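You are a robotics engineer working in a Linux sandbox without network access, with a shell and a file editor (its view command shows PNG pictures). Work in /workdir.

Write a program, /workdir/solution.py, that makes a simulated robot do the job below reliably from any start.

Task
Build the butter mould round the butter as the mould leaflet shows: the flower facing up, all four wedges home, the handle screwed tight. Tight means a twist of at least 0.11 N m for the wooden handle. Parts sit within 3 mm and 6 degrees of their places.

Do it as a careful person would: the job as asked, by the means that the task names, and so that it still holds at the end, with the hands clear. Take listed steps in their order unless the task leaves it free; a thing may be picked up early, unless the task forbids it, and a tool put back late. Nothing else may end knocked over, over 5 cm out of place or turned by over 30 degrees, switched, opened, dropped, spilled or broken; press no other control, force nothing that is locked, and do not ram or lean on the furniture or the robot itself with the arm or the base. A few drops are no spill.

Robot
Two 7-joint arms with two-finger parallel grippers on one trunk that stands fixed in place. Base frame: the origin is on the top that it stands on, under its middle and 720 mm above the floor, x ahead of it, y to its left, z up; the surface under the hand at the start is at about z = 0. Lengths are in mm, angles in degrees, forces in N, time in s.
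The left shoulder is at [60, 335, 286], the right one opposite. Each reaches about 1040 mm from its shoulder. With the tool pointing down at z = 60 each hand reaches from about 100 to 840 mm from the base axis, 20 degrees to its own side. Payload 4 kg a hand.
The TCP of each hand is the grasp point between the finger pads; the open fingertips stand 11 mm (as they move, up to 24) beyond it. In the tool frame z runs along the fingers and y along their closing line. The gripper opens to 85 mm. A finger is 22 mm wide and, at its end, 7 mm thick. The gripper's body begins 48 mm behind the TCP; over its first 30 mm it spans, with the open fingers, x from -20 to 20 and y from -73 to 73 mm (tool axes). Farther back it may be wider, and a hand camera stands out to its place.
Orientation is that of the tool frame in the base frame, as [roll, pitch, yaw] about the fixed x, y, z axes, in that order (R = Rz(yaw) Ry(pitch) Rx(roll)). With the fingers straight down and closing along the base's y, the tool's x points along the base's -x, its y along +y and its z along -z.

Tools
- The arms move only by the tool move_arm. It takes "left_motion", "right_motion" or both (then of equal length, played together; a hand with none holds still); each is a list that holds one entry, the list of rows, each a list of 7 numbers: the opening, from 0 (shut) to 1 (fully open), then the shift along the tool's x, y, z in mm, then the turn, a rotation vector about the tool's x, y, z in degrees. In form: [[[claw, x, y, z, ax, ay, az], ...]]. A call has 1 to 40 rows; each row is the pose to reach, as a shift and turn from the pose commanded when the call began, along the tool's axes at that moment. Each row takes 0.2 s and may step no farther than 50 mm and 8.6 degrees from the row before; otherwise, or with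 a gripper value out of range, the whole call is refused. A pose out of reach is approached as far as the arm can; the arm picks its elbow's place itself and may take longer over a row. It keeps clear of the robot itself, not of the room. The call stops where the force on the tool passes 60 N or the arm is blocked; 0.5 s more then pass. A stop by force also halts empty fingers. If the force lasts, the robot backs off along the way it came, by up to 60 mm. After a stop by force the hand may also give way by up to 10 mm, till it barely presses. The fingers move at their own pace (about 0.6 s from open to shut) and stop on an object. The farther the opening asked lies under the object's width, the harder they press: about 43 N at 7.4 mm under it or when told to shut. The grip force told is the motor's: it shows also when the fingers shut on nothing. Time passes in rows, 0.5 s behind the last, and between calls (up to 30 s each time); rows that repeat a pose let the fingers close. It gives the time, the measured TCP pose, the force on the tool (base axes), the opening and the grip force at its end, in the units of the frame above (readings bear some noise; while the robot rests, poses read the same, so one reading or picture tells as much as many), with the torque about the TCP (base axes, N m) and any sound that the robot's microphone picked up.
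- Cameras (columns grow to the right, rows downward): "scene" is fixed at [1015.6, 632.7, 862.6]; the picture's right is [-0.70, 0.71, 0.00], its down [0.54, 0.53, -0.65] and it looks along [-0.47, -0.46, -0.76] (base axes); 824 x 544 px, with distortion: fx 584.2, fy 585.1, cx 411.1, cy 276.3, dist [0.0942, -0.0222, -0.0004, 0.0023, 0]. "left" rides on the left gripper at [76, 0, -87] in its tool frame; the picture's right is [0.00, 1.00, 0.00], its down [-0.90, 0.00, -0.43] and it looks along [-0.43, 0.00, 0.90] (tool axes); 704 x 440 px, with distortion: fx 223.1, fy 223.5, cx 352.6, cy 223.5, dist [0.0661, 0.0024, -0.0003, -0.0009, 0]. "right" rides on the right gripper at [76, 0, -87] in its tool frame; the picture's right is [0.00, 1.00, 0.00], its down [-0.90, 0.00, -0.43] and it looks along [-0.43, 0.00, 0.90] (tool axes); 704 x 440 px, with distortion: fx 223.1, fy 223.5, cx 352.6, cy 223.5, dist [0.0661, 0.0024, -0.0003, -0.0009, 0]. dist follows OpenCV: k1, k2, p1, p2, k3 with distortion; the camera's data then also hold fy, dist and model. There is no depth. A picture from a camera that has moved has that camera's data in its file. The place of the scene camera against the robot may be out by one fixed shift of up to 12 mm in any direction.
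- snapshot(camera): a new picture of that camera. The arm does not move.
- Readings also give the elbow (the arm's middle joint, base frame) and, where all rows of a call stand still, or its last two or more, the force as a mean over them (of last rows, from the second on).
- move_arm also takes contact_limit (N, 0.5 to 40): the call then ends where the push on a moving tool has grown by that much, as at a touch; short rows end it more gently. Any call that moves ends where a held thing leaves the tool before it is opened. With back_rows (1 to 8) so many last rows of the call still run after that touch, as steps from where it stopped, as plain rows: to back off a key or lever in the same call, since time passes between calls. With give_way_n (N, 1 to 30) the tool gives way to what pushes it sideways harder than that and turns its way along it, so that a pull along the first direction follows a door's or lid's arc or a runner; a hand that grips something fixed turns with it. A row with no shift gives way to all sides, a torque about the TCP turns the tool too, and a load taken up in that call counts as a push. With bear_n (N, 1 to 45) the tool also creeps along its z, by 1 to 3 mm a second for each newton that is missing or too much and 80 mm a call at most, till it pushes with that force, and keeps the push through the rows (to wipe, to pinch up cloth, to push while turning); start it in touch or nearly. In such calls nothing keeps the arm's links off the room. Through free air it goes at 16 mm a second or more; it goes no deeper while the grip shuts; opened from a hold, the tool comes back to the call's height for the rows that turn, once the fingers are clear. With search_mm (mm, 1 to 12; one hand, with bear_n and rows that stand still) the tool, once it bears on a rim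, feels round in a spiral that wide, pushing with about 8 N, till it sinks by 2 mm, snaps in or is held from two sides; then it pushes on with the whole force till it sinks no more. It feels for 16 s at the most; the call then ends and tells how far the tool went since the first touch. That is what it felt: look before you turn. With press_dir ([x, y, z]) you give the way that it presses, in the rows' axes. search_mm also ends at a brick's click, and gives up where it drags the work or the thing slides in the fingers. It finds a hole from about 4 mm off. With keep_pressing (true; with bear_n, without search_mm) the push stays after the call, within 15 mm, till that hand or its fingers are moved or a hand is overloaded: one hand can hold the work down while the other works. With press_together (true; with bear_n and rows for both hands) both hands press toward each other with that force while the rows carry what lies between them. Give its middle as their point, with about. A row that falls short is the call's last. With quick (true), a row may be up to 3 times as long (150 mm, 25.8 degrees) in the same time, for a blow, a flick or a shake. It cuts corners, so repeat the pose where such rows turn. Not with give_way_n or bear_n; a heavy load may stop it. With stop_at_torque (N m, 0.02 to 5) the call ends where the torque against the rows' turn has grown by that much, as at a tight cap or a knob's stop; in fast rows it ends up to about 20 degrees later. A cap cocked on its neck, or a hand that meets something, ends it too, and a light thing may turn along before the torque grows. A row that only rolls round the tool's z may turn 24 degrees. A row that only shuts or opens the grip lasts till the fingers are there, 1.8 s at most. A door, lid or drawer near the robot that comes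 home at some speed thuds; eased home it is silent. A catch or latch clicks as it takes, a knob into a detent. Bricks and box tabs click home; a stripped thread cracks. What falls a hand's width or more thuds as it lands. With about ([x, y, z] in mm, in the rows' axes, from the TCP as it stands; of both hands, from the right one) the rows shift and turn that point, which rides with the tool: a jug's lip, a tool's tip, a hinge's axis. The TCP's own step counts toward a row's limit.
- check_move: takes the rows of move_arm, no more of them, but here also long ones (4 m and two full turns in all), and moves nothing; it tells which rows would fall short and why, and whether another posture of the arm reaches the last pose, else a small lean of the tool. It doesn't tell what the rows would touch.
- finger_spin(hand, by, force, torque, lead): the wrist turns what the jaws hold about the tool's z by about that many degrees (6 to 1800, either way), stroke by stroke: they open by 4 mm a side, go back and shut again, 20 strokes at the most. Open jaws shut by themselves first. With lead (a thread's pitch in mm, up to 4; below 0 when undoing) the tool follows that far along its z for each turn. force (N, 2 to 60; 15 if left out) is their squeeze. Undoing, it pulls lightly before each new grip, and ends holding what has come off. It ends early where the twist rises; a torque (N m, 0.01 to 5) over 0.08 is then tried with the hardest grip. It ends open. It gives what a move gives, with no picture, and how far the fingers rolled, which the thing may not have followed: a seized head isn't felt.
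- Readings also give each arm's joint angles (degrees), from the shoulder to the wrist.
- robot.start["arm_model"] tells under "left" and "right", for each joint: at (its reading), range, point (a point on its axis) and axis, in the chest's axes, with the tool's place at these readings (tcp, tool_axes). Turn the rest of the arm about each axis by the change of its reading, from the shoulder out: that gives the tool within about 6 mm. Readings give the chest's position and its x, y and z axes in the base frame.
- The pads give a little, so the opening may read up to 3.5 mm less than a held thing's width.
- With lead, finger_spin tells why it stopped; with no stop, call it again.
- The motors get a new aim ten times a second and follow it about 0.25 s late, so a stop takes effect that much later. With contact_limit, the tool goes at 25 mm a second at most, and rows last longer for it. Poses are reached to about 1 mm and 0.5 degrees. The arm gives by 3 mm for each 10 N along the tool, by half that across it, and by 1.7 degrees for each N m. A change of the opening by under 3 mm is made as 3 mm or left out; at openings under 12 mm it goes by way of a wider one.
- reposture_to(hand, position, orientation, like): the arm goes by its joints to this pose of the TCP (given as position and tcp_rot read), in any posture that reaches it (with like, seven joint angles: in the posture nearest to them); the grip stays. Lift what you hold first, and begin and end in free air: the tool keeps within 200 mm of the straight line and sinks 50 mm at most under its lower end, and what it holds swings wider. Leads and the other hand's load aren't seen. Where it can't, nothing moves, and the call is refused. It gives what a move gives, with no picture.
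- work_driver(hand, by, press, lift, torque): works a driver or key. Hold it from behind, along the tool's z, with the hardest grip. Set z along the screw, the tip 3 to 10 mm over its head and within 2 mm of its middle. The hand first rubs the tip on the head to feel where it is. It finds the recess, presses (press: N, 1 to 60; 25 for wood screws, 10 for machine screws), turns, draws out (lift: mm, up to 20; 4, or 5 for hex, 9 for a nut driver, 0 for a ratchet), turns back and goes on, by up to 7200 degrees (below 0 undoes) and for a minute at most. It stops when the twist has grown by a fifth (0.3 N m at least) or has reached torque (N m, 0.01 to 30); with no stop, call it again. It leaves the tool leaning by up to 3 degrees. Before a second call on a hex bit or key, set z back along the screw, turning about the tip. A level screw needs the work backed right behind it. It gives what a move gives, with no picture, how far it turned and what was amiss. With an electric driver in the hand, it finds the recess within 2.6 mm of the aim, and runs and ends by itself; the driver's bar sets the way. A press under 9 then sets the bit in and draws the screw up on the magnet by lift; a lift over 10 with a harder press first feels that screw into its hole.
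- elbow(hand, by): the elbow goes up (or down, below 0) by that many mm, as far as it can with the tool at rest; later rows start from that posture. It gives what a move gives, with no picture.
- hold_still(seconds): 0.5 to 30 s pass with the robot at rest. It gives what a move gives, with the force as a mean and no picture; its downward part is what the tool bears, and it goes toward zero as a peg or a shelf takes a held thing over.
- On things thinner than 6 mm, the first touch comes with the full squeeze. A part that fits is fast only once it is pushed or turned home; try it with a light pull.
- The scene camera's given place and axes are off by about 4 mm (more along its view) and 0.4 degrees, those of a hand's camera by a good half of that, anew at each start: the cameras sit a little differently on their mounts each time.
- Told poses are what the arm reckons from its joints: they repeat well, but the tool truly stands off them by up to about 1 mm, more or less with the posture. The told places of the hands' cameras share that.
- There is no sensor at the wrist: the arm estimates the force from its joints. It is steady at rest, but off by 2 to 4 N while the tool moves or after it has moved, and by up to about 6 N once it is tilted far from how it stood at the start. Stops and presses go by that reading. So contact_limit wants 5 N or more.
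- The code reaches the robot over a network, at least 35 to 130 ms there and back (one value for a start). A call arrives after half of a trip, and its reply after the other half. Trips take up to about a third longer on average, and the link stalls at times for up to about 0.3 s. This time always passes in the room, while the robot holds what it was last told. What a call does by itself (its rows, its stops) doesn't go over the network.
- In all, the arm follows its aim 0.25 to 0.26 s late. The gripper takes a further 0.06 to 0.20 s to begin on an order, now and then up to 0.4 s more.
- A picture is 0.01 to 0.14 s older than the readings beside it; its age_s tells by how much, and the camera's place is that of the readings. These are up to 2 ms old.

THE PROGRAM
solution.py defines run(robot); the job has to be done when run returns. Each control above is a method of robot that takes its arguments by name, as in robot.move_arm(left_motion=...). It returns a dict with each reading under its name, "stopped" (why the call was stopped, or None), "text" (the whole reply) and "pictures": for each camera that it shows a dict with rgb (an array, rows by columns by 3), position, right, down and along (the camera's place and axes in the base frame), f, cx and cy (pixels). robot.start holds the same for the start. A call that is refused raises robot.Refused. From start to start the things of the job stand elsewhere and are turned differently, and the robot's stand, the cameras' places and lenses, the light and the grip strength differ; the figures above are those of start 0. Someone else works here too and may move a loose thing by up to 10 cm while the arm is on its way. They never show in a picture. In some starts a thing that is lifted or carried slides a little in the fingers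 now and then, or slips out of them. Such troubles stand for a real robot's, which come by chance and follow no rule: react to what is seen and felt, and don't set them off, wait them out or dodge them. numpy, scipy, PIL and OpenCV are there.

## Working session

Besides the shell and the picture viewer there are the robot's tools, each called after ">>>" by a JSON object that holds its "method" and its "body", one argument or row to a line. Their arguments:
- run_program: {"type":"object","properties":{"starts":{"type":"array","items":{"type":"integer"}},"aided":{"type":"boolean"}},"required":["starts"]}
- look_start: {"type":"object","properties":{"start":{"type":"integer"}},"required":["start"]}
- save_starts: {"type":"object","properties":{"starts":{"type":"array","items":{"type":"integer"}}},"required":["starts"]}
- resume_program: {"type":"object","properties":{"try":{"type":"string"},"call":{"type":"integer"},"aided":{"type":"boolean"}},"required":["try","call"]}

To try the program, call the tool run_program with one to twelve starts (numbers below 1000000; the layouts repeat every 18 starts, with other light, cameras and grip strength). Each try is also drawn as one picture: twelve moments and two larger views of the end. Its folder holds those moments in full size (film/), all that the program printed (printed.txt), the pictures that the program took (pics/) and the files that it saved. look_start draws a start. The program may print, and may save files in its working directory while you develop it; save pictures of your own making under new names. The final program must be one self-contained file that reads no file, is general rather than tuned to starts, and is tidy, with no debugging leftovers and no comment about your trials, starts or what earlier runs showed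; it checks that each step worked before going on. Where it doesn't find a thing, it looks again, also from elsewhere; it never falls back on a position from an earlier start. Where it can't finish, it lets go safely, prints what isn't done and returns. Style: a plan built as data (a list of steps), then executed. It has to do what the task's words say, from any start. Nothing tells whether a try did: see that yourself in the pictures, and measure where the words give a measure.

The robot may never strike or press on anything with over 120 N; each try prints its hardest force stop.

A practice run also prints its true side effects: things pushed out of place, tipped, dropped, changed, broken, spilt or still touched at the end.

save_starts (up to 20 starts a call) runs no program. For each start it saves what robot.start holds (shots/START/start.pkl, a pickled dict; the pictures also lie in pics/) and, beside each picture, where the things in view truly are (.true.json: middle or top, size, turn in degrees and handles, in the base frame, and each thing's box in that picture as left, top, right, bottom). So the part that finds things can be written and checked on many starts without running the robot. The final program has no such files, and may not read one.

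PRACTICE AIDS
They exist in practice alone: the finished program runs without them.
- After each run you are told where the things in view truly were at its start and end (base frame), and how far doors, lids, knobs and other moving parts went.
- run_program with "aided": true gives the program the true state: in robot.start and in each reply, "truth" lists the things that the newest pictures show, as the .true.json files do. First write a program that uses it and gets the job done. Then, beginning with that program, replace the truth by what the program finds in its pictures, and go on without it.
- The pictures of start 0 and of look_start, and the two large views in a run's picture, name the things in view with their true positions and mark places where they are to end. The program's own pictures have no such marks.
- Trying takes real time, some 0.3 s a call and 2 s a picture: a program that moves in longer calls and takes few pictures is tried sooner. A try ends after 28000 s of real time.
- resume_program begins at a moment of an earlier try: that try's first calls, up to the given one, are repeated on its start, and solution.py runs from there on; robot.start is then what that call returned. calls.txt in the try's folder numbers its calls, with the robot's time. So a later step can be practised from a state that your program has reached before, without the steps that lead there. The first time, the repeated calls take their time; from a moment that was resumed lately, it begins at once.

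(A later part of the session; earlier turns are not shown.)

```bash
cd /workdir; cat parts/c_arm.py parts/d_bench.py
```

```text
# ---------------------------------------------------------------- the arm

SHOULDER = np.array([60.0, 335.0, 286.0])
UPPER_ARM, FOREARM, HAND = 420.8, 314.4, 309.5
FULL_OPENING = 85.0
REST, REST_JOINTS = [480, 430, 350], [-14, 15, 0, 82, 0, 82, 13]
PARKING = np.array([450.0, -420.0, 300.0])      # of the right hand


class Setback(Exception):
    """Something did not go as planned; thing is the one whose place is now in doubt."""

    def __init__(self, message, thing=None):
        super().__init__(message)
        self.thing = thing


def downward(x, y, z, heading=0.0, lean=0.0):
    """The tool with its fingers down and its camera toward heading; lean tips the fingers that way."""
    return frame(x, y, z, roll=180, pitch=-lean, yaw=heading)


def heading_of(tool):
    return wrapped(bearing(tool[:3, 1]) + 90)


def plumb(tool):
    return downward(*tool[:3, 3], heading_of(tool))


def wrist_angle(tool):
    """Where the last joint stands while the hand hangs plumb at this place and heading."""
    return wrapped(bearing(tool[:3, 3] - SHOULDER) - heading_of(tool))


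def raised_elbow(tool):
    """The elbow and the wrist, from the shoulder, with the elbow as high as it can be."""
    wrist = tool[:3, 3] - HAND * tool[:3, 2] - SHOULDER
    way = unit(wrist)
    along = min((UPPER_ARM ** 2 - FOREARM ** 2 + wrist @ wrist) / (2 * norm(wrist)), UPPER_ARM)
    return along * way + np.sqrt(UPPER_ARM ** 2 - along ** 2) * unit(UP - way * way[2]), wrist


def strain(tool):
    """How awkward a pose of the tool is; inf if a joint is at its end, or the camera or the elbow hangs low."""
    lean, turn = angle_between(tool[:3, 2], -UP), abs(wrist_angle(tool))
    if lean > 57 or tool[2, 0] < -0.66 or turn > 155:
        return np.inf
    elbow, wrist = raised_elbow(tool)
    hinge, bend = np.cross(wrist - elbow, tool[:3, 2]), angle_between(wrist - elbow, tool[:3, 2])
    if (min(norm(wrist), norm(wrist - 70 * tool[:3, 2])) < 256 or norm(wrist) > 725 or bend > 108 or elbow[2] < 0.43 * elbow[0]
            or angle_between(hinge, np.cross(UP, wrist)) > 75 or angle_between(hinge, -tool[:3, 1]) > 158):
        return np.inf
    return (lean / 30) ** 2 + turn / 100 + (15 / bend) ** 2


def between(start, end, stride):
    """Poses from start to end, eased at both ends; the wrist turns the way that stays within its range."""
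    first, last = (bearing(pose[:3, 3] - SHOULDER) - wrist_angle(pose) for pose in (start, end))
    leaning = frame(yaw=-first) @ start
    turn = np.r_[0, 0, 0, change_between(leaning, frame(yaw=-last) @ end)[3:]]
    shift = end[:3, 3] - start[:3, 3]
    count = int(max(norm(shift) / stride, (abs(last - first) + norm(turn)) / 7.5)) + 1
    paces = np.r_[0.5, np.ones(count - 1), 0.5] if count > 1 else np.ones(1)
    poses = []
    for share in np.cumsum(paces) / paces.sum():
        poses.append(frame(yaw=first + share * (last - first)) @ leaning @ from_change(share * turn))
        poses[-1][:3, 3] = start[:3, 3] + share * shift
    return poses


class Hand:
    """The left arm with its gripper and camera."""

    def __init__(self, robot):
        self.robot, self.opening, self.camera_error = robot, FULL_OPENING, np.eye(4)
        self.note(robot.start)

    def note(self, reply):
        self.pose = self.aim = frame(*reply["left_position"], *reply["left_tcp_rot"])
        self.width, self.squeeze = reply["left_gripper_width"], reply["left_grasp_force"]
        self.elbow, self.joints, self.stopped = reply["left_elbow"], reply["left_joint angles"], reply.get("stopped")
        return reply

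    def call(self, control, **arguments):
        try:
            return self.note(control(**arguments))
        except self.robot.Refused as refusal:
            raise Setback(f"a call was refused: {refusal}") from refusal

    def send(self, changes, **options):
        """Sends rows, and keeps track of the commanded pose from which the next ones will count."""
        aim = self.aim @ from_change(changes[-1])
        rows = [[self.opening / FULL_OPENING, *map(float, change)] for change in changes]
        self.call(self.robot.move_arm, left_motion=[rows], **options)
        error = change_between(aim, self.pose)
        if not self.stopped and norm(error) < 4:
            self.aim = aim @ from_change(error * 0.3 * np.any(changes))

    def make_ready(self):
        """Parks the right arm beside the work and straightens the left one."""
        reply = self.call(self.robot.elbow, hand="right", by=150)
        shift = carry(inv(frame(*reply["right_position"], *reply["right_tcp_rot"])), PARKING)
        rows = [[1.0, *map(float, share * shift), 0, 0, 0] for share in np.linspace(0, 1, 14)[1:]]
        self.call(self.robot.move_arm, right_motion=[rows])
        self.straighten()

    def straighten(self):
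        """Goes up high and brings the joints into the middle of their ranges."""
        self.move((raised(self.aim, REST[2] - self.aim[2, 3]), 30))
        self.call(self.robot.reposture_to, hand="left", position=REST, orientation=[180, 0, 0], like=REST_JOINTS)

    def is_contorted(self):
        return max(map(abs, self.joints[0:5:2])) > 105

    def move(self, *legs, **options):
        """Follows legs of (pose, mm a row) and comes to rest; returns whether it got there."""
        poses = []
        for goal, stride in legs:
            poses += between(poses[-1] if poses else self.aim, goal, stride)
        while poses:
            changes, lean = [], 0
            while poses and len(changes) < 39 and (not changes or norm(changes[-1][3:]) < 160 and lean < 20):
                lean = angle_between(self.aim[:3, 2], poses[0][:3, 2])
                changes.append(change_between(self.aim, poses.pop(0)))
            goal = self.aim @ from_change(changes[-1])
            self.send(changes + changes[-1:], **options)
            if self.stopped or norm(change_between(goal, self.pose)) > 10:
                return False
            if lean > 10:
                self.raise_elbow()
        return True

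    def raise_elbow(self):
        """Keeps the upper arm well above the table; turns of the hand make the elbow sag."""
        sag = float(SHOULDER[2] + raised_elbow(self.pose)[0][2] - self.elbow[2])
        if sag > 15:
            self.call(self.robot.elbow, hand="left", by=sag - 2)

    def set_opening(self, opening):
        self.opening = float(np.clip(opening, 0, FULL_OPENING))
        self.send(np.zeros((1, 6)))

    def spin(self, by, **options):
        self.call(self.robot.finger_spin, hand="left", by=by, **options)
        self.opening = self.width

    def felt_squeeze(self):
        """The grip force as a mean of three readings."""
        readings = []
        for _ in range(3):
            self.send(np.zeros((1, 6)))
            readings.append(self.squeeze)
        return np.mean(readings)

    def holds_something(self):
        return self.width > 3 and self.squeeze > 0.7

    def look(self):
        picture = self.robot.snapshot(camera="left")["pictures"]["left"]
        return View(picture, self.pose, told_camera(picture) @ self.camera_error, gripper_shape(self.width))


# ---------------------------------------------------------------- what stands where

WORK_AREA = ((200, 760), (-260, 760))
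HANDY_AREA = ((340, 720), (-180, 700))
HANDY_SPOT = (490, 530)

# How far a thing may be off a pose found for it, along and about upright axes.
FLAT = (4, 4, 0.001, 0.001, 0.001, 4)
STANDING = (4, 4, 0.5, 0.1, 0.1, 4)
LEANING = (4, 4, 3, 6, 6, 6)
SHOVE, NUDGE, TIPPING = (13, 13, 0, 0, 0, 12), (3, 3, 0, 0, 0, 3), (0, 0, 7, 7, 7, 0)

# Postures as roll, pitch and yaw; the yaw lays the axis of the next quarter turn toward upright along x.
UPRIGHT, ON_END, ON_FACE, ON_EDGE = (0, 0, 0), (0, -90, 90), (90, 0, 0), (90, 0, 90)
LYING = (0, 86, 90)


@dataclass
class Habit:
    """What is known of a kind of thing before looking."""
    number: int = 1
    levels: tuple = (0,)                        # heights at which it is laid out
    fallen: dict = field(default_factory=dict)  # other postures, with their quarter turns from upright
    posture: tuple = UPRIGHT                    # as it is laid out
    sure: float = 0.48                          # the share of its edges that must be met to find it
    gone: float = 0.5                           # and the share under which it is not where it was
    spread: tuple = STANDING
    scan: tuple = (6, 6, 0, 0, 0, 8)             # how far a first guess may be off
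    turns: tuple = (0,)
    yaws: float = 90

    @property
    def postures(self):
        return {UPRIGHT: 0, **self.fallen}


HABITS = {
    "base": Habit(gone=0.34, spread=FLAT),
    "end": Habit(2, (10,), {ON_FACE: 1, (180, 0, 0): 2}),
    "side": Habit(2, (10,), {ON_END: 1, ON_EDGE: 2}),
    "butter": Habit(1, (10,), {ON_END: 1, ON_EDGE: 2}),
    "plate": Habit(1, (0, 10), {ON_END: 1, ON_EDGE: 2, (180, 0, 90): 2}, spread=LEANING),
    "lid": Habit(1, (10,), {ON_END: 1, ON_FACE: 1, (130, 0, 0): 2, (180, 31, 90): 2}),
    "wedge": Habit(4, (12,), {ON_END: 1, ON_FACE: 1, (180, 0, 0): 2}, sure=0.3, gone=0.24, scan=(5, 5, 0, 0, 0, 30)),
    "handle": Habit(1, (0, 10), {LYING: 1}, LYING, sure=0.45, gone=0.4, spread=LEANING, turns=(0, 180)),
    "board": Habit(sure=0.35, gone=0.25, spread=FLAT),
    "rack": Habit(sure=0.35, gone=0.25, spread=FLAT, turns=(0, 180)),
    "leaflet": Habit(sure=0.3, gone=0.2, spread=FLAT, scan=(3, 40, 0, 0, 0, 1), yaws=30),
}
LOADS = {"board": ("end", "side"), "rack": ("butter",)}
NESTING = [{"wedge", "rack"}, {"wedge", "end"}, {"end", "base"}, {"side", "end"}, {"handle", "lid"}]
LOCKED_BY = {"end": "side", "plate": "butter", "butter": "side", "side": "wedge", "lid": "handle"}


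@dataclass(eq=False)
class Thing:
    kind: str
    pose: np.ndarray
    seated: object = None       # the step that has fitted it
    misses: int = 0             # how often the fingers have failed to take it since it was last moved

    @property
    def shape(self):
        return SHAPES[self.kind]

    @property
    def habit(self):
        return HABITS[self.kind]

    @property
    def middle(self):
        return carry(self.pose, self.shape.middle)

    @property
    def posture(self):
        def folded(up):
            return np.r_[abs(up[:2]), up[2]]
        return min(self.habit.postures, key=lambda turn: norm(folded(frame(0, 0, 0, *turn)[2, :3]) - folded(self.pose[2, :3])))

    def coincides_with(self, other):
        corners = carry(inv(other.pose) @ self.pose, self.shape.corners)
        return self.kind == other.kind and abs(other.shape.distance(corners)).max() < 4

    def move_to(self, pose):
        """Takes this pose; that of the round handle is rolled about its axis so that its y lies level."""
        if self.kind == "handle":
            axis = pose[:3, 2]
            level = unit(np.cross(UP, axis) if abs(axis[2]) < 0.9 else np.cross(axis, [1, 0, 0]))
            pose = pose.copy()
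            pose[:3, :2] = np.c_[np.cross(level, axis), level]
        self.pose = pose


def leans(*angles):
    """All tilts, in steps of 13 degrees about two level axes, of which the larger is one of these angles."""
    return [frame(roll=roll, pitch=pitch) for roll, pitch in itertools.product(range(-39, 40, 13), repeat=2)
            if max(abs(roll), abs(pitch)) in angles]


def around(point, reach):
    return [(c - reach, c + reach) for c in point[:2]]


def is_within(point, area):
    return all(low < c < high for c, (low, high) in zip(point, area))


def nearest_views(views, point):
    return sorted(views, key=lambda view: norm(view.camera[:3, 3] - point))[:4]


def likeliest(entries, count):
    """The items of the best of these pairs of merit and item."""
    return [item for _, item in sorted(entries, key=lambda entry: -entry[0])[:count]]


def gap(shape, pose, other, place):
    """About how far two shapes are apart; below 0 they overlap."""
    there = inv(place) @ pose
    rough = other.distance(carry(there, shape.middle[None]))[0] - shape.radius
    if rough > 40:
        return rough
    return min(other.distance(carry(there, shape.probes)).min(),
               shape.distance(carry(inv(there), other.probes)).min())


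def levelled(shape, pose):
    """The tilt of a pose, and the pose turned about the shape's middle until one of its axes stands upright."""
    axis = pose[:3, abs(pose[2, :3]).argmax()]
    axis = axis * np.sign(axis[2])
    tilt, middle = angle_between(axis, UP), carry(pose, shape.middle)
    return tilt, from_change(np.r_[middle, tilt * unit(np.cross(axis, UP))]) @ frame(*-middle) @ pose


class Bench:
    """The things on the table, as far as they have been seen."""

    def __init__(self):
        self.things, self.table_colour = [], None
        self.lost = [Thing(kind, frame(*HANDY_SPOT)) for kind, habit in HABITS.items() for _ in range(habit.number)]

    def of_kind(self, *kinds):
        return [thing for thing in self.things if thing.kind in kinds]

    def solids(self, *left_out):
        return [(thing.shape, thing.pose) for thing in self.things if thing not in left_out]

    def clearance(self, shape, pose, *left_out):
        return min([gap(shape, pose, *solid) for solid in self.solids(*left_out)], default=np.inf)

    def ground(self, places, *left_out):
        """The height of the highest surface at each of these places."""
        starts, heights = np.c_[places[:, :2], np.full(len(places), 300.0)], np.zeros(len(places))
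        for shape, pose in self.solids(*left_out):
            share = shape.entry(carry(inv(pose), starts), np.tile(-300 * pose[2, :3], (len(starts), 1)))
            heights = np.maximum(heights, 300 * (1 - share))
        return heights

    def crowding(self, thing, pose):
        """How much stands round a thing at this pose, or how unevenly it rests; what is near and high counts the most."""
        middle, ways = carry(pose, thing.shape.middle), ring(1, 0, 16)
        reaches = ((carry(pose, thing.shape.corners) - middle) @ ways.T).max(0) + np.c_[[0, 8, 20, 35, 55, 75]]
        heights = self.ground((middle + reaches[..., None] * ways).reshape(-1, 3), thing).reshape(reaches.shape)
        heights -= self.ground(middle[None], thing)
        return abs(heights[0]).mean() + (heights - 0.6 * (reaches - reaches[0])).clip(0).mean(1).sum()

    def place(self, thing, pose):
        """Notes where a thing is; the fitted parts go with the base."""
        if thing.kind == "base":
            for part in self.things:
                if part.seated:
                    part.pose = pose @ inv(thing.pose) @ part.pose
        thing.move_to(pose)
        if thing in self.lost:
            self.lost.remove(thing)
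            self.things.append(thing)

    def lose(self, thing):
        if thing in self.things:
            self.things.remove(thing)
            self.lost.append(thing)
            thing.seated = None

    def is_locked(self, thing):
        """Whether a fitted part is hidden or held in its place by a later one."""
        return thing.seated and any(other.seated for other in self.of_kind(LOCKED_BY.get(thing.kind)))

    def refit(self, thing, views, scan=None):
        """The best fit of a thing to these views, from where it is thought to be; a wrong colour lowers its quality."""
        shape, others, spread = thing.shape, self.solids(thing), thing.habit.spread
        if levelled(shape, thing.pose)[0] < 0.5 and spread != LEANING or spread == FLAT:
            found = fit(shape, thing.pose, spread, views, others, scan=scan)
        else:
            found = fit(shape, thing.pose, LEANING, views, others, scan=scan)
            tilt, level = levelled(shape, found.pose)
            if tilt < 3.5 and thing.posture != LYING:
                flat = fit(shape, level, STANDING, views, others)
                found = flat if flat.quality > found.quality - 0.04 else found
        found.quality *= min(1, 0.5 + 2 * colour_match(shape, found.pose, views, self.table_colour))
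        return found

    def guesses(self, chart, kind, rests, hints=(), scans=()):
        """The likeliest fits of a thing that rests in one of these ways, or lies near one of the hints."""
        shape, habit = SHAPES[kind], HABITS[kind]
        yaws = np.arange(-habit.yaws, habit.yaws, min(12, np.degrees(2 * chart.cell / shape.radius)))
        sectors = list(itertools.product(rests, np.array_split(yaws, 4 if kind == "wedge" else 1)))
        peaks = [peak for sector in sectors for peak in chart.candidates(*sector, max(5, 80 // len(sectors)))]

        def swept(pose, limits):
            pivot = upright_pivot(shape, pose)
            merit, moved = sweep(shape, pose, pivot, limits, nearest_views(chart.views, pivot[:3, 3]), ())
            return merit, moved @ inv(pivot) @ pose

        for count, limits in zip((1500, 200, 120, 60), scans or [habit.scan]):
            peaks = [swept(pose, limits) for pose in likeliest(peaks, count)]
            hints = [swept(pose, limits)[1] for pose in hints]
        things = [Thing(kind, pose) for pose in [*hints, *likeliest(peaks, 8 + 5 * habit.number + len(rests) // 16)]]
        return [(kind, self.refit(thing, nearest_views(chart.views, thing.middle))) for thing in things]

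    def has_room_for(self, thing):
        for other in self.things:
            nested = ({thing.kind, other.kind} in NESTING and min(thing.pose[2, 2], other.pose[2, 2]) > 0.8
                      and (other.seated or not (thing.habit.fallen and other.habit.fallen)))
            doubled = other.kind == thing.kind and norm(other.middle - thing.middle) < 9
            if not nested and (doubled or gap(thing.shape, thing.pose, other.shape, other.pose) < -3):
                return False
        return carry(thing.pose, thing.shape.corners)[:, 2].min() > -4

    def is_afloat(self, shape, pose):
        return min(self.clearance(shape, pose), carry(pose, shape.corners)[:, 2].min()) > 4

    def admit(self, guesses):
        """Takes good guesses for lost things, those that explain the most edges first."""
        for kind, found in sorted(guesses, key=lambda guess: -guess[1].count * (guess[1].quality - HABITS[guess[0]].sure)):
            thing = next((thing for thing in self.lost if thing.kind == kind), None)
            if thing and found.quality > thing.habit.sure and self.has_room_for(Thing(kind, found.pose)):
                self.place(thing, found.pose)
                trace("found", thing, found)

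    def lost_kinds(self):
        return list(dict.fromkeys(thing.kind for thing in self.lost))

    def take_stock(self, views):
        """Searches for all that is missing as it is laid out: everywhere, and then round what stands on each board."""
        def search(kinds, area):
            guesses = []
            for kind in (kind for kind in self.lost_kinds() if kind in kinds):
                shape, habit = SHAPES[kind], HABITS[kind]
                rests = [frame(z=level, yaw=turn) @ resting(shape, *habit.posture) for level in habit.levels for turn in habit.turns]
                guesses += self.guesses(Map(shape, views, area, self.table_colour), kind, rests)
            self.admit(guesses)

        parts = HABITS.keys() - LOADS.keys()
        search(parts, WORK_AREA)
        for board, load in LOADS.items():
            for kinds, reach in ((parts, 130), ([board], 38)):
                if places := [thing.middle for thing in self.of_kind(*load)]:
                    search(kinds, around((np.min(places, 0) + np.max(places, 0)) / 2, reach))

    def suspects(self, views, area, hints, depth):
        """Things as they may lie in an area: level on what is known, then leaning or piled up, then leaning steeply."""
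        grid = np.array(list(itertools.product(*(np.arange(low, high, 5.0) for low, high in area))))
        heights, cells = np.unique((self.ground(grid, *self.of_kind("leaflet")) / 5).round() * 5, return_counts=True)
        levels = {0, 10, *heights[(cells > 40) & (heights < 100)]}
        stages = [[*itertools.product(levels, leans(0))],
                  [*itertools.product(levels, leans(13, 26)), *itertools.product(range(18, 100, 8), leans(0))],
                  [*itertools.product(levels, leans(39))]]
        charts, named = {kind: Map(SHAPES[kind], views, area, self.table_colour) for kind in hints}, []
        for stage, kind in itertools.product(stages[:depth], hints):
            shape, habit = SHAPES[kind], HABITS[kind]
            if not habit.fallen:
                rests = [frame(yaw=turn) @ resting(shape) for turn in habit.turns]
                self.admit(self.guesses(charts[kind], kind, rests) if stage is stages[0] else [])
                continue
            rests = [frame(z=level, yaw=turn) @ resting(shape, *posture, lean) for level, lean in stage
                     for posture in habit.postures for turn in ((0, 180) if posture[1] or posture[0] % 180 else (0,))]
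            guesses = self.guesses(charts[kind], kind, rests, hints[kind], (NUDGE, habit.scan, TIPPING, NUDGE))
            ranked = sorted(((found.quality - 0.12 * self.is_afloat(shape, found.pose), Thing(kind, found.pose))
                             for _, found in guesses), key=lambda entry: -entry[0])
            fresh = (thing for merit, thing in ranked if merit > (0.5 if stage is stages[0] else 0.38)
                     and self.has_room_for(thing) and not any(thing.coincides_with(other) for other in named))
            for thing in itertools.islice(fresh, 2):
                named.append(thing)
                yield thing

    def review(self, views, area):
        """Checks the things in an area against new views."""
        for thing in sorted(self.things, key=lambda thing: thing.kind != "base"):
            if is_within(thing.middle, area) and not self.is_locked(thing):
                close = nearest_views(views, thing.middle)
                found = unless_beaten(self.refit(thing, close), self.refit(thing, close, SHOVE), 0.15)
                trace("review", thing, found)
                has_moved = not thing.seated or norm(carry(found.pose, thing.shape.middle) - thing.middle) > 3
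                if found.quality < thing.habit.gone and found.count > 25:
                    self.lose(thing)
                elif found.quality > thing.habit.sure and has_moved:
                    thing.seated = None
                    self.place(thing, found.pose)

    def in_the_way(self, thing, solids):
        """The highest loose part that lies on a thing or reaches into these solids; the butter may be taken out again."""
        parts = [other for other in self.things if other is not thing and other.habit.fallen
                 and (not other.seated or other.kind == "butter" and thing.kind == "end")]
        lying = [other for other in parts if other.middle[2] > thing.middle[2] + 4
                 and gap(thing.shape, thing.pose, other.shape, other.pose) < 1.5
                 or any(gap(*solid, other.shape, other.pose) < 0 for solid in solids)]
        return max(lying, key=lambda other: other.middle[2], default=None)

    def free_holes(self, wedge, rest):
        """A wedge stands only in a hole of the rail."""
        for rack, hole, yaw in itertools.product(self.of_kind("rack"), RAIL_HOLES[::-1], range(0, 360, 30)):
            place = carry(rack.pose, np.array([*hole, 12]))
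            pose = frame(*place, yaw=yaw) @ rest
            if self.clearance(wedge.shape, pose, wedge, rack) > 15:
                yield pose

    def free_places(self, thing, rest):
        """Poses in which a thing could rest this way on a level surface with room round it, the handiest first."""
        if thing.kind == "wedge" and rest[2, 2] > 0.9:
            yield from self.free_holes(thing, rest)
            return
        places = itertools.product(range(380, 661, 35), range(-100, 701, 35))
        places = sorted(places, key=lambda place: 0.5 * norm(place - thing.middle[:2]) + norm(np.subtract(place, HANDY_SPOT)))
        for room, place, yaw in itertools.product((33, 12), places, (0, 180, 90, 270)):
            pose = frame(*place, yaw=yaw + bearing(place - SHOULDER[:2])) @ rest
            footing = np.vstack([carry(pose, thing.shape.corners), pose[:3, 3]])
            under = self.ground(footing + 6 * unit(footing - footing.mean(0)), thing)
            if under.max() < min(13, under.min() + 2) and self.clearance(thing.shape, raised(pose, under[0] + room + 2), thing) > room:
                yield raised(pose, under[0])
```

```bash
cd /workdir; cat parts/e_grips.py parts/g_plan.py dev_tail.py
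```

```text
# ---------------------------------------------------------------- choosing a grip

@dataclass
class Grip:
    """The fingertips' pose on a part, the part's width there, and how much wider the fingers come."""
    tips: np.ndarray
    width: float
    room: float = 14

    @property
    def tool(self):
        return self.tips @ frame(z=-fingertip(self.width))

    @property
    def opening(self):
        return min(self.width + self.room, FULL_OPENING)


# The grips by which upright parts are fitted, and how far they may be shifted along the part.
USUAL_GRIPS = {
    "end": (Grip(downward(0, 0, 39), 16, 26), ()),
    "side": (Grip(downward(0, 0, 35), 16, 26), (20, -20)),
    "plate": (Grip(downward(0, 0, 3), 54, 22), (12, -12, 22, -22)),
    "butter": (Grip(downward(0, 0, 8), 52, 22), ()),
    "wedge": (Grip(downward(0, 0, 52), 16, 16), ()),
    "lid": (Grip(downward(0, 0, 16), 26, 24), ()),
    "handle": (Grip(downward(0, 0, 22), 35.5, 24), ()),
}
SIDE_TOP_GRIP = Grip(downward(0, 0, 56.5), 16)


def across(axes, z, half_x, half_y, half_z):
    """Pairs of a block's faces, each as a pose with its y through them, and the block's half sizes in that pose."""
    pairs = {"x": (frame(z=z, yaw=90), (half_y, half_x, half_z)), "y": (frame(z=z), (half_x, half_y, half_z)),
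             "z": (frame(z=z, roll=90), (half_x, half_z, half_y))}
    return [pairs[axis] for axis in axes]


# The faces by which a part can be held when it lies otherwise.
FACES = {
    "end": across("xyz", 35.5, 28, 8, 35.5),
    "side": across("yz", 32.5, 88, 8, 32.5),
    "plate": across("yz", 8, 50.8, 26.8, 8),
    "butter": across("yz", 19, 49.7, 26, 19),
    "wedge": across("xy", 50, 4.7, 7.7, 19.7) + across("z", 35, 4.7, 7.7, 35),
    "lid": across("yz", 7.3, 50.8, 26.9, 7.3) + [(frame(z=21.5, yaw=yaw), (3, 13, 6)) for yaw in (0, 90)],
    "handle": [(frame(z=34, yaw=yaw), (3, 17.75, 4.5)) for yaw in (0, 12, -12, 24, -24, 36, -36)] + across("z", 26, 6, 6, 26),
}
PAD = box(np.arange(-9.75, 10, 1.5), (0,), np.arange(-1, -29, -1.5))     # points of a pad, 2.25 square mm each


def usual_grips(kind):
    """The usual grip and variants of it for tight places, each with its cost."""
    grip, shifts = USUAL_GRIPS[kind]
    for room, back, shift, flip in itertools.product((grip.room, 9), (0, 3, 6), (0, *shifts), (0, 180)):
        yield back + abs(shift) / 8 + 2 * (room < grip.room), Grip(grip.tips @ frame(x=shift, z=-back, yaw=flip), grip.width, room)


@functools.cache
def other_grips(kind, *ups):
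    """Grips, each with its cost, that keep the gripper off the ground with these directions of the part pointing up."""
    shape, ups, grips = SHAPES[kind], unit(np.array(ups)), []
    for (faces, half), angle, flip in itertools.product(FACES[kind], range(0, 360, 4), (0, 180)):
        width, axes = 2 * half[1], (faces @ frame(pitch=angle) @ frame(yaw=flip))[:3, :3]
        if (ups @ axes[:, 2]).max() > -0.54 or (ups @ axes[:, 0]).min() < -0.66:
            continue
        tips = carry(faces, box(*(np.linspace(-h - 10, h + 10, 9) if k != 1 else (0,) for k, h in enumerate(half))))
        gripper = (gripper_shape(round(width)).corners - UP * fingertip(width)) @ axes.T
        for up in ups:
            lack = (shape.corners @ up).min() + 1.5 - (gripper @ up).min() - tips @ up
            tips = tips + np.outer(lack.clip(0) / (axes[:, 2] @ up), axes[:, 2])
        for tip in tips[np.unique((tips / 3).round(), axis=0, return_index=True)[1]]:
            touching = (abs(carry(inv(faces), tip + PAD @ axes.T)[:, ::2]) < half[::2]).all(1)
            if touching.sum() >= 19:
                centre, pose = PAD[touching].mean(0), frame(*tip)
                pose[:3, :3] = axes
                lever = norm(carry(inv(pose), shape.middle)[::2] - centre[::2])
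                cost = ((lever + 25) / np.sqrt(touching.sum()) + norm(centre + UP * 10) / 10
                        + (angle_between(-axes[:, 2], ups[-1]) / 30) ** 2 + 3 * (width > 68))
                grips += [(cost, Grip(pose, width, 20)), (cost + 1, Grip(pose, width, 8))]
    return grips


class GripPlanner:
    """Finds how a thing can be picked up without touching others, and where it has to be put down first."""

    def __init__(self, bench, thing, seat=np.eye(4)):
        self.bench, self.thing, self.seats = bench, thing, (seat, seat @ HALF_TURN)
        self.free_places = functools.cache(lambda posture, turn: list(itertools.islice(
            bench.free_places(thing, resting(thing.shape, *posture) @ frame(yaw=turn)), 120)))

    def is_clear(self, grip, pose, margin, along=(0, 20, 50)):
        """Whether the gripper can come to the thing at this pose, and shut."""
        thing = self.thing
        if strain(pose @ grip.tool @ frame(z=-along[-1] - 20)) == np.inf:
            return False
        for back, opening in ((0, grip.width), *((back, grip.opening) for back in along)):
            gripper, tool = gripper_shape(round(opening)), pose @ grip.tool @ frame(z=-back)
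            _, ys, zs = carry(tool, gripper.corners).T
            if (zs.min() < min(margin, 0.5) or ys.min() < -300 or ys.max() > 820
                    or opening > grip.width and gap(gripper, tool, thing.shape, pose) < 1
                    or self.bench.clearance(gripper, tool, thing) < margin):
                return False
        return True

    def possible(self, options, pose, margin):
        """Those of the grips that can take the thing at this pose, the best first."""
        costs = sorted(((cost + strain(pose @ grip.tool), grip) for cost, grip in options), key=lambda entry: entry[0])
        return (grip for cost, grip in costs[:2500] if cost < np.inf and self.is_clear(grip, pose, margin))

    def carry_to(self, places, pose, margin):
        """Grips that take the thing from its pose to one of the places, which differ only in spot and heading."""
        options = other_grips(self.thing.kind, *(tuple(p[2, :3].round(2)) for p in (pose, places[0]))) if places else ()
        unused = dict(enumerate(places))
        for grip in itertools.islice(self.possible(options, pose, margin), 60 if len(places) > 5 else 600):
            for cost, rank in sorted((strain(place @ grip.tool) + rank / 30, rank) for rank, place in unused.items()):
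                if cost < np.inf and self.is_clear(grip, places[rank], 1.2, (0, 30)):
                    yield grip, unused.pop(rank), False

    def advance(self, pose, margin):
        """A way to take the thing from this pose to its seat, or a quarter turn nearer to upright, best to where it can go on."""
        turns, now = self.thing.habit.postures, Thing(self.thing.kind, pose).posture
        if pose[2, 2] > 0.9:
            for grip in self.possible(usual_grips(self.thing.kind), pose, margin):
                return grip, min(self.seats, key=lambda seat: strain(seat @ grip.tool)), True
        fallback = None
        for posture, turn in itertools.product(turns, (0, 180)):
            if turns[posture] < turns[now]:
                for found in itertools.islice(self.carry_to(self.free_places(posture, turn), pose, margin), 4):
                    if self.advance(found[1], 1.4):
                        return found
                    fallback = fallback or found
        return fallback

    def make_room(self, pose, margin):
        """A way to put the thing, lying as it does, where it can be taken further."""
        places = max((self.free_places(self.thing.posture, turn) for turn in (0, 180)),
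                     key=lambda places: places[0][2, :3] @ pose[2, :3] if places else -1)
        places = list(itertools.islice((place for place in places if self.advance(place, 1.4)), 5))
        return next(self.carry_to(places, pose, margin), None)

    def plan(self, aside):
        """The grip, the pose that the thing is to get, and whether that is its seat; None if there is no grip."""
        for margin, way in itertools.product((1.4, 0.3, -1.5), (self.advance, self.make_room)[aside:]):
            if found := way(self.thing.pose, margin):
                trace("grip", self.thing, margin, self.thing.pose @ found[0].tool, found[0].opening, found[1], found[1] @ found[0].tool)
                return found

    def ways_out(self):
        """Shifts along the ground that bring the thing to where it lies freer, the best first."""
        bench, thing, shifts = self.bench, self.thing, []
        afloat = raised(thing.pose, 2)
        least = min(bench.clearance(thing.shape, afloat, thing), 1) - 1.5
        for way in ring(10, 0, 24):
            for count in range(1, 21):
                pose = frame(*count * way) @ afloat
                if bench.clearance(thing.shape, pose, thing) < least:
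                    break
                if count > 1 and is_within(thing.middle + count * way, HANDY_AREA):
                    shifts.append((bench.crowding(thing, pose) + count / 3, count * way))
        return [shift for _, shift in sorted(shifts, key=lambda entry: entry[0])]

    def drag(self):
        """The poses between which the shut fingers, pressed on the thing's top, can draw it out of a tight spot."""
        bench, thing, gripper = self.bench, self.thing, gripper_shape(0)
        spots = (thing.pose @ FACES[thing.kind][0][0])[:3, 3] + np.vstack([np.zeros(3), ring(12, 0, 8), ring(24, 0, 8)])
        tops = np.min([bench.ground(spots + offset) for offset in ring(3, 0, 4)], 0)
        spots[:, 2] = bench.ground(spots)
        starts = [downward(*spot, heading, lean) @ frame(11 * np.sign(lean), 0, -fingertip(0))
                  for spot in spots[tops > bench.ground(spots, thing) + 4][:5]
                  for heading, lean in itertools.product(range(0, 360, 15), (0, 15, -15, 30, -30, 45))]

        def is_open(tool):
            return strain(tool) < np.inf and bench.clearance(gripper, raised(tool, -2), thing) > 2

        starts = sorted((start for start in starts if is_open(start) and is_open(raised(start, 30))
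                         and gap(gripper, start, thing.shape, thing.pose) > -2), key=strain)
        for shift, start in itertools.product(self.ways_out()[:60], starts[:25]):
            if all(is_open(frame(*share * shift) @ start) for share in np.linspace(1, 0, 9)):
                trace("drag", thing, start, shift)
                return start, frame(*shift) @ start
        raise Setback(f"the {thing.kind} cannot be gripped where it lies", thing)


# ---------------------------------------------------------------- the plan

@dataclass(eq=False)
class Step:
    name: str
    kind: str
    seat: np.ndarray                    # in the frame of the base
    entry: float = 0                    # how far above its seat the part first meets others
    begin: object = Worker.sink
    finish: tuple = (Worker.release,)
    play: tuple = (3, 3, 3, 6)          # how far from its seat, and how tilted, the part is once begun
    host: str = "end"                   # the kind of part whose play the seat shares


PLAN = [
    Step("left end", "end", frame(0, 60, 24), 6, play=(3, 3, 2, 2.5), host=None),
    Step("right end", "end", frame(0, -60, 24), 6, play=(3, 3, 2, 2.5), host=None),
    Step("flower plate", "plate", frame(0, 0, 30, yaw=-90), 65),
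    Step("butter", "butter", frame(0, 0, 46, yaw=-90), 49),
    Step("near side", "side", frame(-36, 0, 30, yaw=-90), 0, Worker.hang_on_tenons, (Worker.push_home,), (3, 38, 3, 6)),
    Step("far side", "side", frame(36, 0, 30, yaw=-90), 0, Worker.hang_on_tenons, (Worker.push_home,), (3, 38, 3, 6)),
    Step("far left wedge", "wedge", frame(50.4, 60, 44.5), 30),
    Step("far right wedge", "wedge", frame(50.4, -60, 44.5), 30),
    Step("near left wedge", "wedge", frame(-50.4, 60, 44.5, yaw=180), 30),
    Step("near right wedge", "wedge", frame(-50.4, -60, 44.5, yaw=180), 30),
    Step("lid", "lid", frame(0, 0, 84, yaw=-90), 11),
    Step("handle", "handle", frame(0, 0, 114), 13, Worker.sink, (Worker.screw_tight, Worker.close_up), (3, 3, 10, 6), "lid"),
]


def run(robot):
    worker, setback = Worker(robot, PLAN), None
    while worker.open_steps() and worker.setbacks < MOST_SETBACKS:
        try:
            if setback:
                worker.recover(setback)
                setback = None
            else:
                worker.perform(worker.open_steps()[0])
        except Setback as trouble:
            print(f"Setback: {trouble}.")
            setback = trouble
            worker.setbacks += 1
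    worker.withdraw()
    left = [step.name for step in worker.open_steps()]
    print(f"Not done: {', '.join(left)}." if left else "The mould is built.")


# ================================================================ development harness
import warnings; warnings.simplefilter("ignore")
exec(open('/workdir/vistools.py').read())
import os, traceback, json
DEV = json.load(open('/workdir/dev.json'))
LOG = open('log.txt', 'w', buffering=1)
RES = open('residuals.txt', 'w', buffering=1)
STATE = dict(n=0, truth=[], k=0, t=0, worker=None)

def fmt(a):
    if isinstance(a, np.ndarray): return str(desc(a) if a.shape == (4, 4) else a)
    if isinstance(a, Thing): return f"{a.kind}{desc(a.pose)}" + (f" terr={terr(a.kind, a.pose, STATE['truth']):.1f}" if STATE['truth'] else '')
    if isinstance(a, Fit): return f"q={a.quality:.2f} l={100*a.latest:.0f} n={a.count} {desc(a.pose)}"
    if isinstance(a, float): return f"{a:.2f}"
    return str(a)

def trace(tag, *args):
    views = next((a for a in args if isinstance(a, list)), None)
    extra = ''
    if views:
        thing = next(a for a in args if isinstance(a, Thing)); found = next(a for a in args if isinstance(a, Fit))
        STATE['k'] += 1; os.makedirs('fits', exist_ok=True)
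        w = STATE['worker']
        pickle.dump(dict(tag=tag, kind=thing.kind, prior=thing.pose, pose=found.pose, views=[v.tag for v in views],
                         cameras=[v.camera for v in views], others=[(t.kind, t.pose) for t in w.bench.things if t is not thing]),
                    open(f"fits/{STATE['k']:03d}.pkl", 'wb'))
        extra = f" fit#{STATE['k']}"
    print(f"  {tag}:", *(fmt(a) for a in args if not isinstance(a, list)), extra, file=LOG)

class Recorder:
    def __init__(s, robot): s.r = robot; s.start = robot.start; s.Refused = robot.Refused; STATE['truth'] = robot.start.get('truth') or []
    def __getattr__(s, name):
        def call(**k):
            STATE['n'] += 1
            r = getattr(s.r, name)(**k)
            if r.get('truth'):
                STATE['recent'] = STATE.get('recent', [])[-3:] + [r['truth']]; STATE['truth'] = sum(STATE['recent'], [])
            opts = {a: b for a, b in k.items() if not a.endswith('motion')}
            if 'left_position' in r:
                rows = k.get('left_motion', [[]])[0]
                now = frame(*r['left_position'], *r['left_tcp_rot'])
                if rows and 'pose' in STATE: print(STATE['n'], int(bool(r['stopped'])), norm(rows[-1][1:4]), *(now - STATE['pose'] @ from_change(rows[-1][1:]))[:3, 3].round(2), file=RES)
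                STATE['pose'] = now
                print(f"#{STATE['n']} t={r['t']} {name[:4]} {len(rows)} {opts or ''} p={r['left_position']} r={r['left_tcp_rot']} F={r['left_ft_force']} w={r['left_gripper_width']} g={r['left_grasp_force']} j7={r['left_joint angles'][6]},{wrist_angle(now):.0f},sag={286 + raised_elbow(now)[0][2] - r['left_elbow'][2]:.0f},j={np.round(r['left_joint angles'][:6]).astype(int).tolist()}".replace(', ', ' '),
                      r['stopped'] or '', *(l for l in r['text'].split('\n') if not l.startswith(('left_', 'right_', 'chest', 't:', 'left joints', 'right joints', 'truth')) and l.strip() and l.strip() != r['stopped']), file=LOG)
            return r
        return call

_look = Hand.look
def look(self):
    v = _look(self); v.tag = STATE['n']; os.makedirs('views', exist_ok=True)
    pic = dict(v.picture); pic['rgb'] = cv2.imencode('.png', pic['rgb'][..., ::-1], [cv2.IMWRITE_PNG_COMPRESSION, 1])[1]
    pickle.dump(dict(pic=pic, tool=v.tool, camera=v.camera, width=self.width, truth=STATE['truth']), open(f"views/{v.tag:03d}.pkl", 'wb'))
    print(f"#{v.tag} look", file=LOG)
    return v
Hand.look = look

def pack(t): return dict(t.__dict__, seated=next((i for i, st in enumerate(PLAN) if st is t.seated), None))
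def unpack(t): return Thing(**dict(t, seated=None if t['seated'] is None else PLAN[t['seated']]))
def dump_state(w, name, **more):
    pickle.dump(dict(things=[pack(t) for t in w.bench.things], lost=[pack(t) for t in w.bench.lost], colour=w.bench.table_colour, err=w.hand.camera_error,
                     opening=w.hand.opening, aim=w.hand.aim, n=STATE['n'], surveys=w.surveys, setbacks=w.setbacks, **more), open(f'{name}.pkl', 'wb'))

class Enough(BaseException): pass

_init, _perform, _recover, _ready, _line_up, _run, _hunt = Worker.__init__, Worker.perform, Worker.recover, Hand.make_ready, Worker.line_up, run, Worker.search
def init(w, robot, plan):
    _init(w, robot, plan); STATE['worker'] = w
    if DEV.get('pick'):
        DEV['drops'] = np.random.default_rng(int(robot.start['left_position'][0] * 10) + DEV.get('seed', 0)).choice(DEV.get('among', range(12)), DEV['pick'], replace=False).tolist()
        print('drops', sorted(DEV['drops']))
    if DEV.get('resume'):
        d = pickle.load(open(DEV['resume'], 'rb')); STATE['n'] = d['n']
        w.bench.things = [unpack(t) for t in d['things']]; w.bench.lost = [unpack(t) for t in d['lost']]; w.bench.table_colour = d['colour']
        w.hand.camera_error, w.hand.opening, w.hand.aim, w.surveys, w.setbacks = d['err'], d['opening'], d['aim'], d['surveys'], d['setbacks']
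        allthings = w.bench.things + w.bench.lost
        w.base, = [t for t in allthings if t.kind == 'base']
        if 'doubt' in d:
            w.held = None if d['held'] is None else allthings[d['held']]; w.grip, w.taken_from = d['grip'], d['taken']
            STATE['pending'] = Setback('resumed', None if d['doubt'] is None else allthings[d['doubt']])
def ready(h):
    if not DEV.get('resume'): _ready(h)
def perform(w, step):
    if STATE.get('pending'): raise STATE.pop('pending')
    index = PLAN.index(step)
    if STATE['n'] > 2: w.hand.send(np.zeros((1, 6))); dump_state(w, f"state{STATE['n']}")
    print(f"=== step {index} {step.name} (resume at call {STATE['n']}) cpu {time.process_time():.0f}", file=LOG)
    if index >= DEV.get('until', 99): raise Enough
    _perform(w, step)
def recover(w, setback):
    a = w.bench.things + w.bench.lost
    w.hand.send(np.zeros((1, 6)))
    dump_state(w, f"state{STATE['n']}", held=a.index(w.held) if w.held else None, doubt=a.index(setback.thing) if setback.thing else None, grip=w.grip, taken=w.taken_from)
    print(f"  SETBACK {setback} (resume at call {STATE['n']}) cpu {time.process_time():.0f}", file=LOG)
    if w.setbacks > DEV.get('patience', 99): raise Enough
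    _recover(w, setback)
_draw = Worker.draw_out
def draw(w, *a):
    STATE["draws"] = STATE.get("draws", 0) + 1
    if STATE["draws"] > DEV.get("draws", 4): raise Enough
    _draw(w, *a)
Worker.draw_out = draw
def hunt(w, views, area, *a):
    b = w.bench; t0 = time.process_time(); n = STATE['n']
    if not any(is_within(t.middle, area) for t in b.lost): return
    os.makedirs('hunts', exist_ok=True)
    pickle.dump(dict(views=[v.tag for v in views], cameras=[v.camera for v in views], area=area, things=[pack(t) for t in b.things], lost=[pack(t) for t in b.lost], colour=b.table_colour, args=a), open(f"hunts/{n}_{len(a)}.pkl", 'wb'))
    _hunt(w, views, area, *a)
    print(f"  hunted#{n} {time.process_time() - t0:.0f}s, lost:", b.lost_kinds(), file=LOG)
def line_up(w, step, far, near):
    index = PLAN.index(step)
    if index in DEV.get('drops', ()) and index not in STATE.setdefault('dropped', set()):
        STATE['dropped'].add(index); rng = np.random.default_rng(int(abs(w.hand.pose[0, 3]) * 1000) + DEV.get('seed', 0))
        move = w.hand.move
        def dropping(*legs, **o):
            poses = []
            for goal, stride in legs: poses += between(poses[-1] if poses else w.hand.aim, goal, stride)
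            k = max(2, int(len(poses) * rng.uniform(*DEV.get('share', (0.15, 0.9))))); poses = poses[:k][:38]
            rows = [[w.hand.opening / 85, *map(float, change_between(w.hand.aim, p))] for p in poses]
            rows.append(list(rows[-1])); o = min(1, (w.hand.width + 14) / 85)
            for r in rows[-3:]: r[0] = o
            w.hand.note(w.hand.robot.move_arm(left_motion=[rows])); w.hand.set_opening(0)
            return True
        w.hand.move = dropping
        try: w.travel(w.seat_of(step) @ far @ inv(w.grip))
        finally: del w.hand.move
    return _line_up(w, step, far, near)
Worker.__init__, Worker.perform, Worker.recover, Hand.make_ready, Worker.line_up, Worker.search = init, perform, recover, ready, line_up, hunt

def run(robot):
    robot = Recorder(robot); t0 = time.process_time()
    try:
        try: _run(robot)
        except Enough: pass
        if DEV.get('extra'): exec(open(DEV['extra']).read(), dict(globals(), w=STATE['worker'], robot=robot))
    except Exception:
        traceback.print_exc(file=LOG); print(traceback.format_exc()[-300:])
    print('cpu', round(time.process_time() - t0), 'calls', STATE['n'])
```

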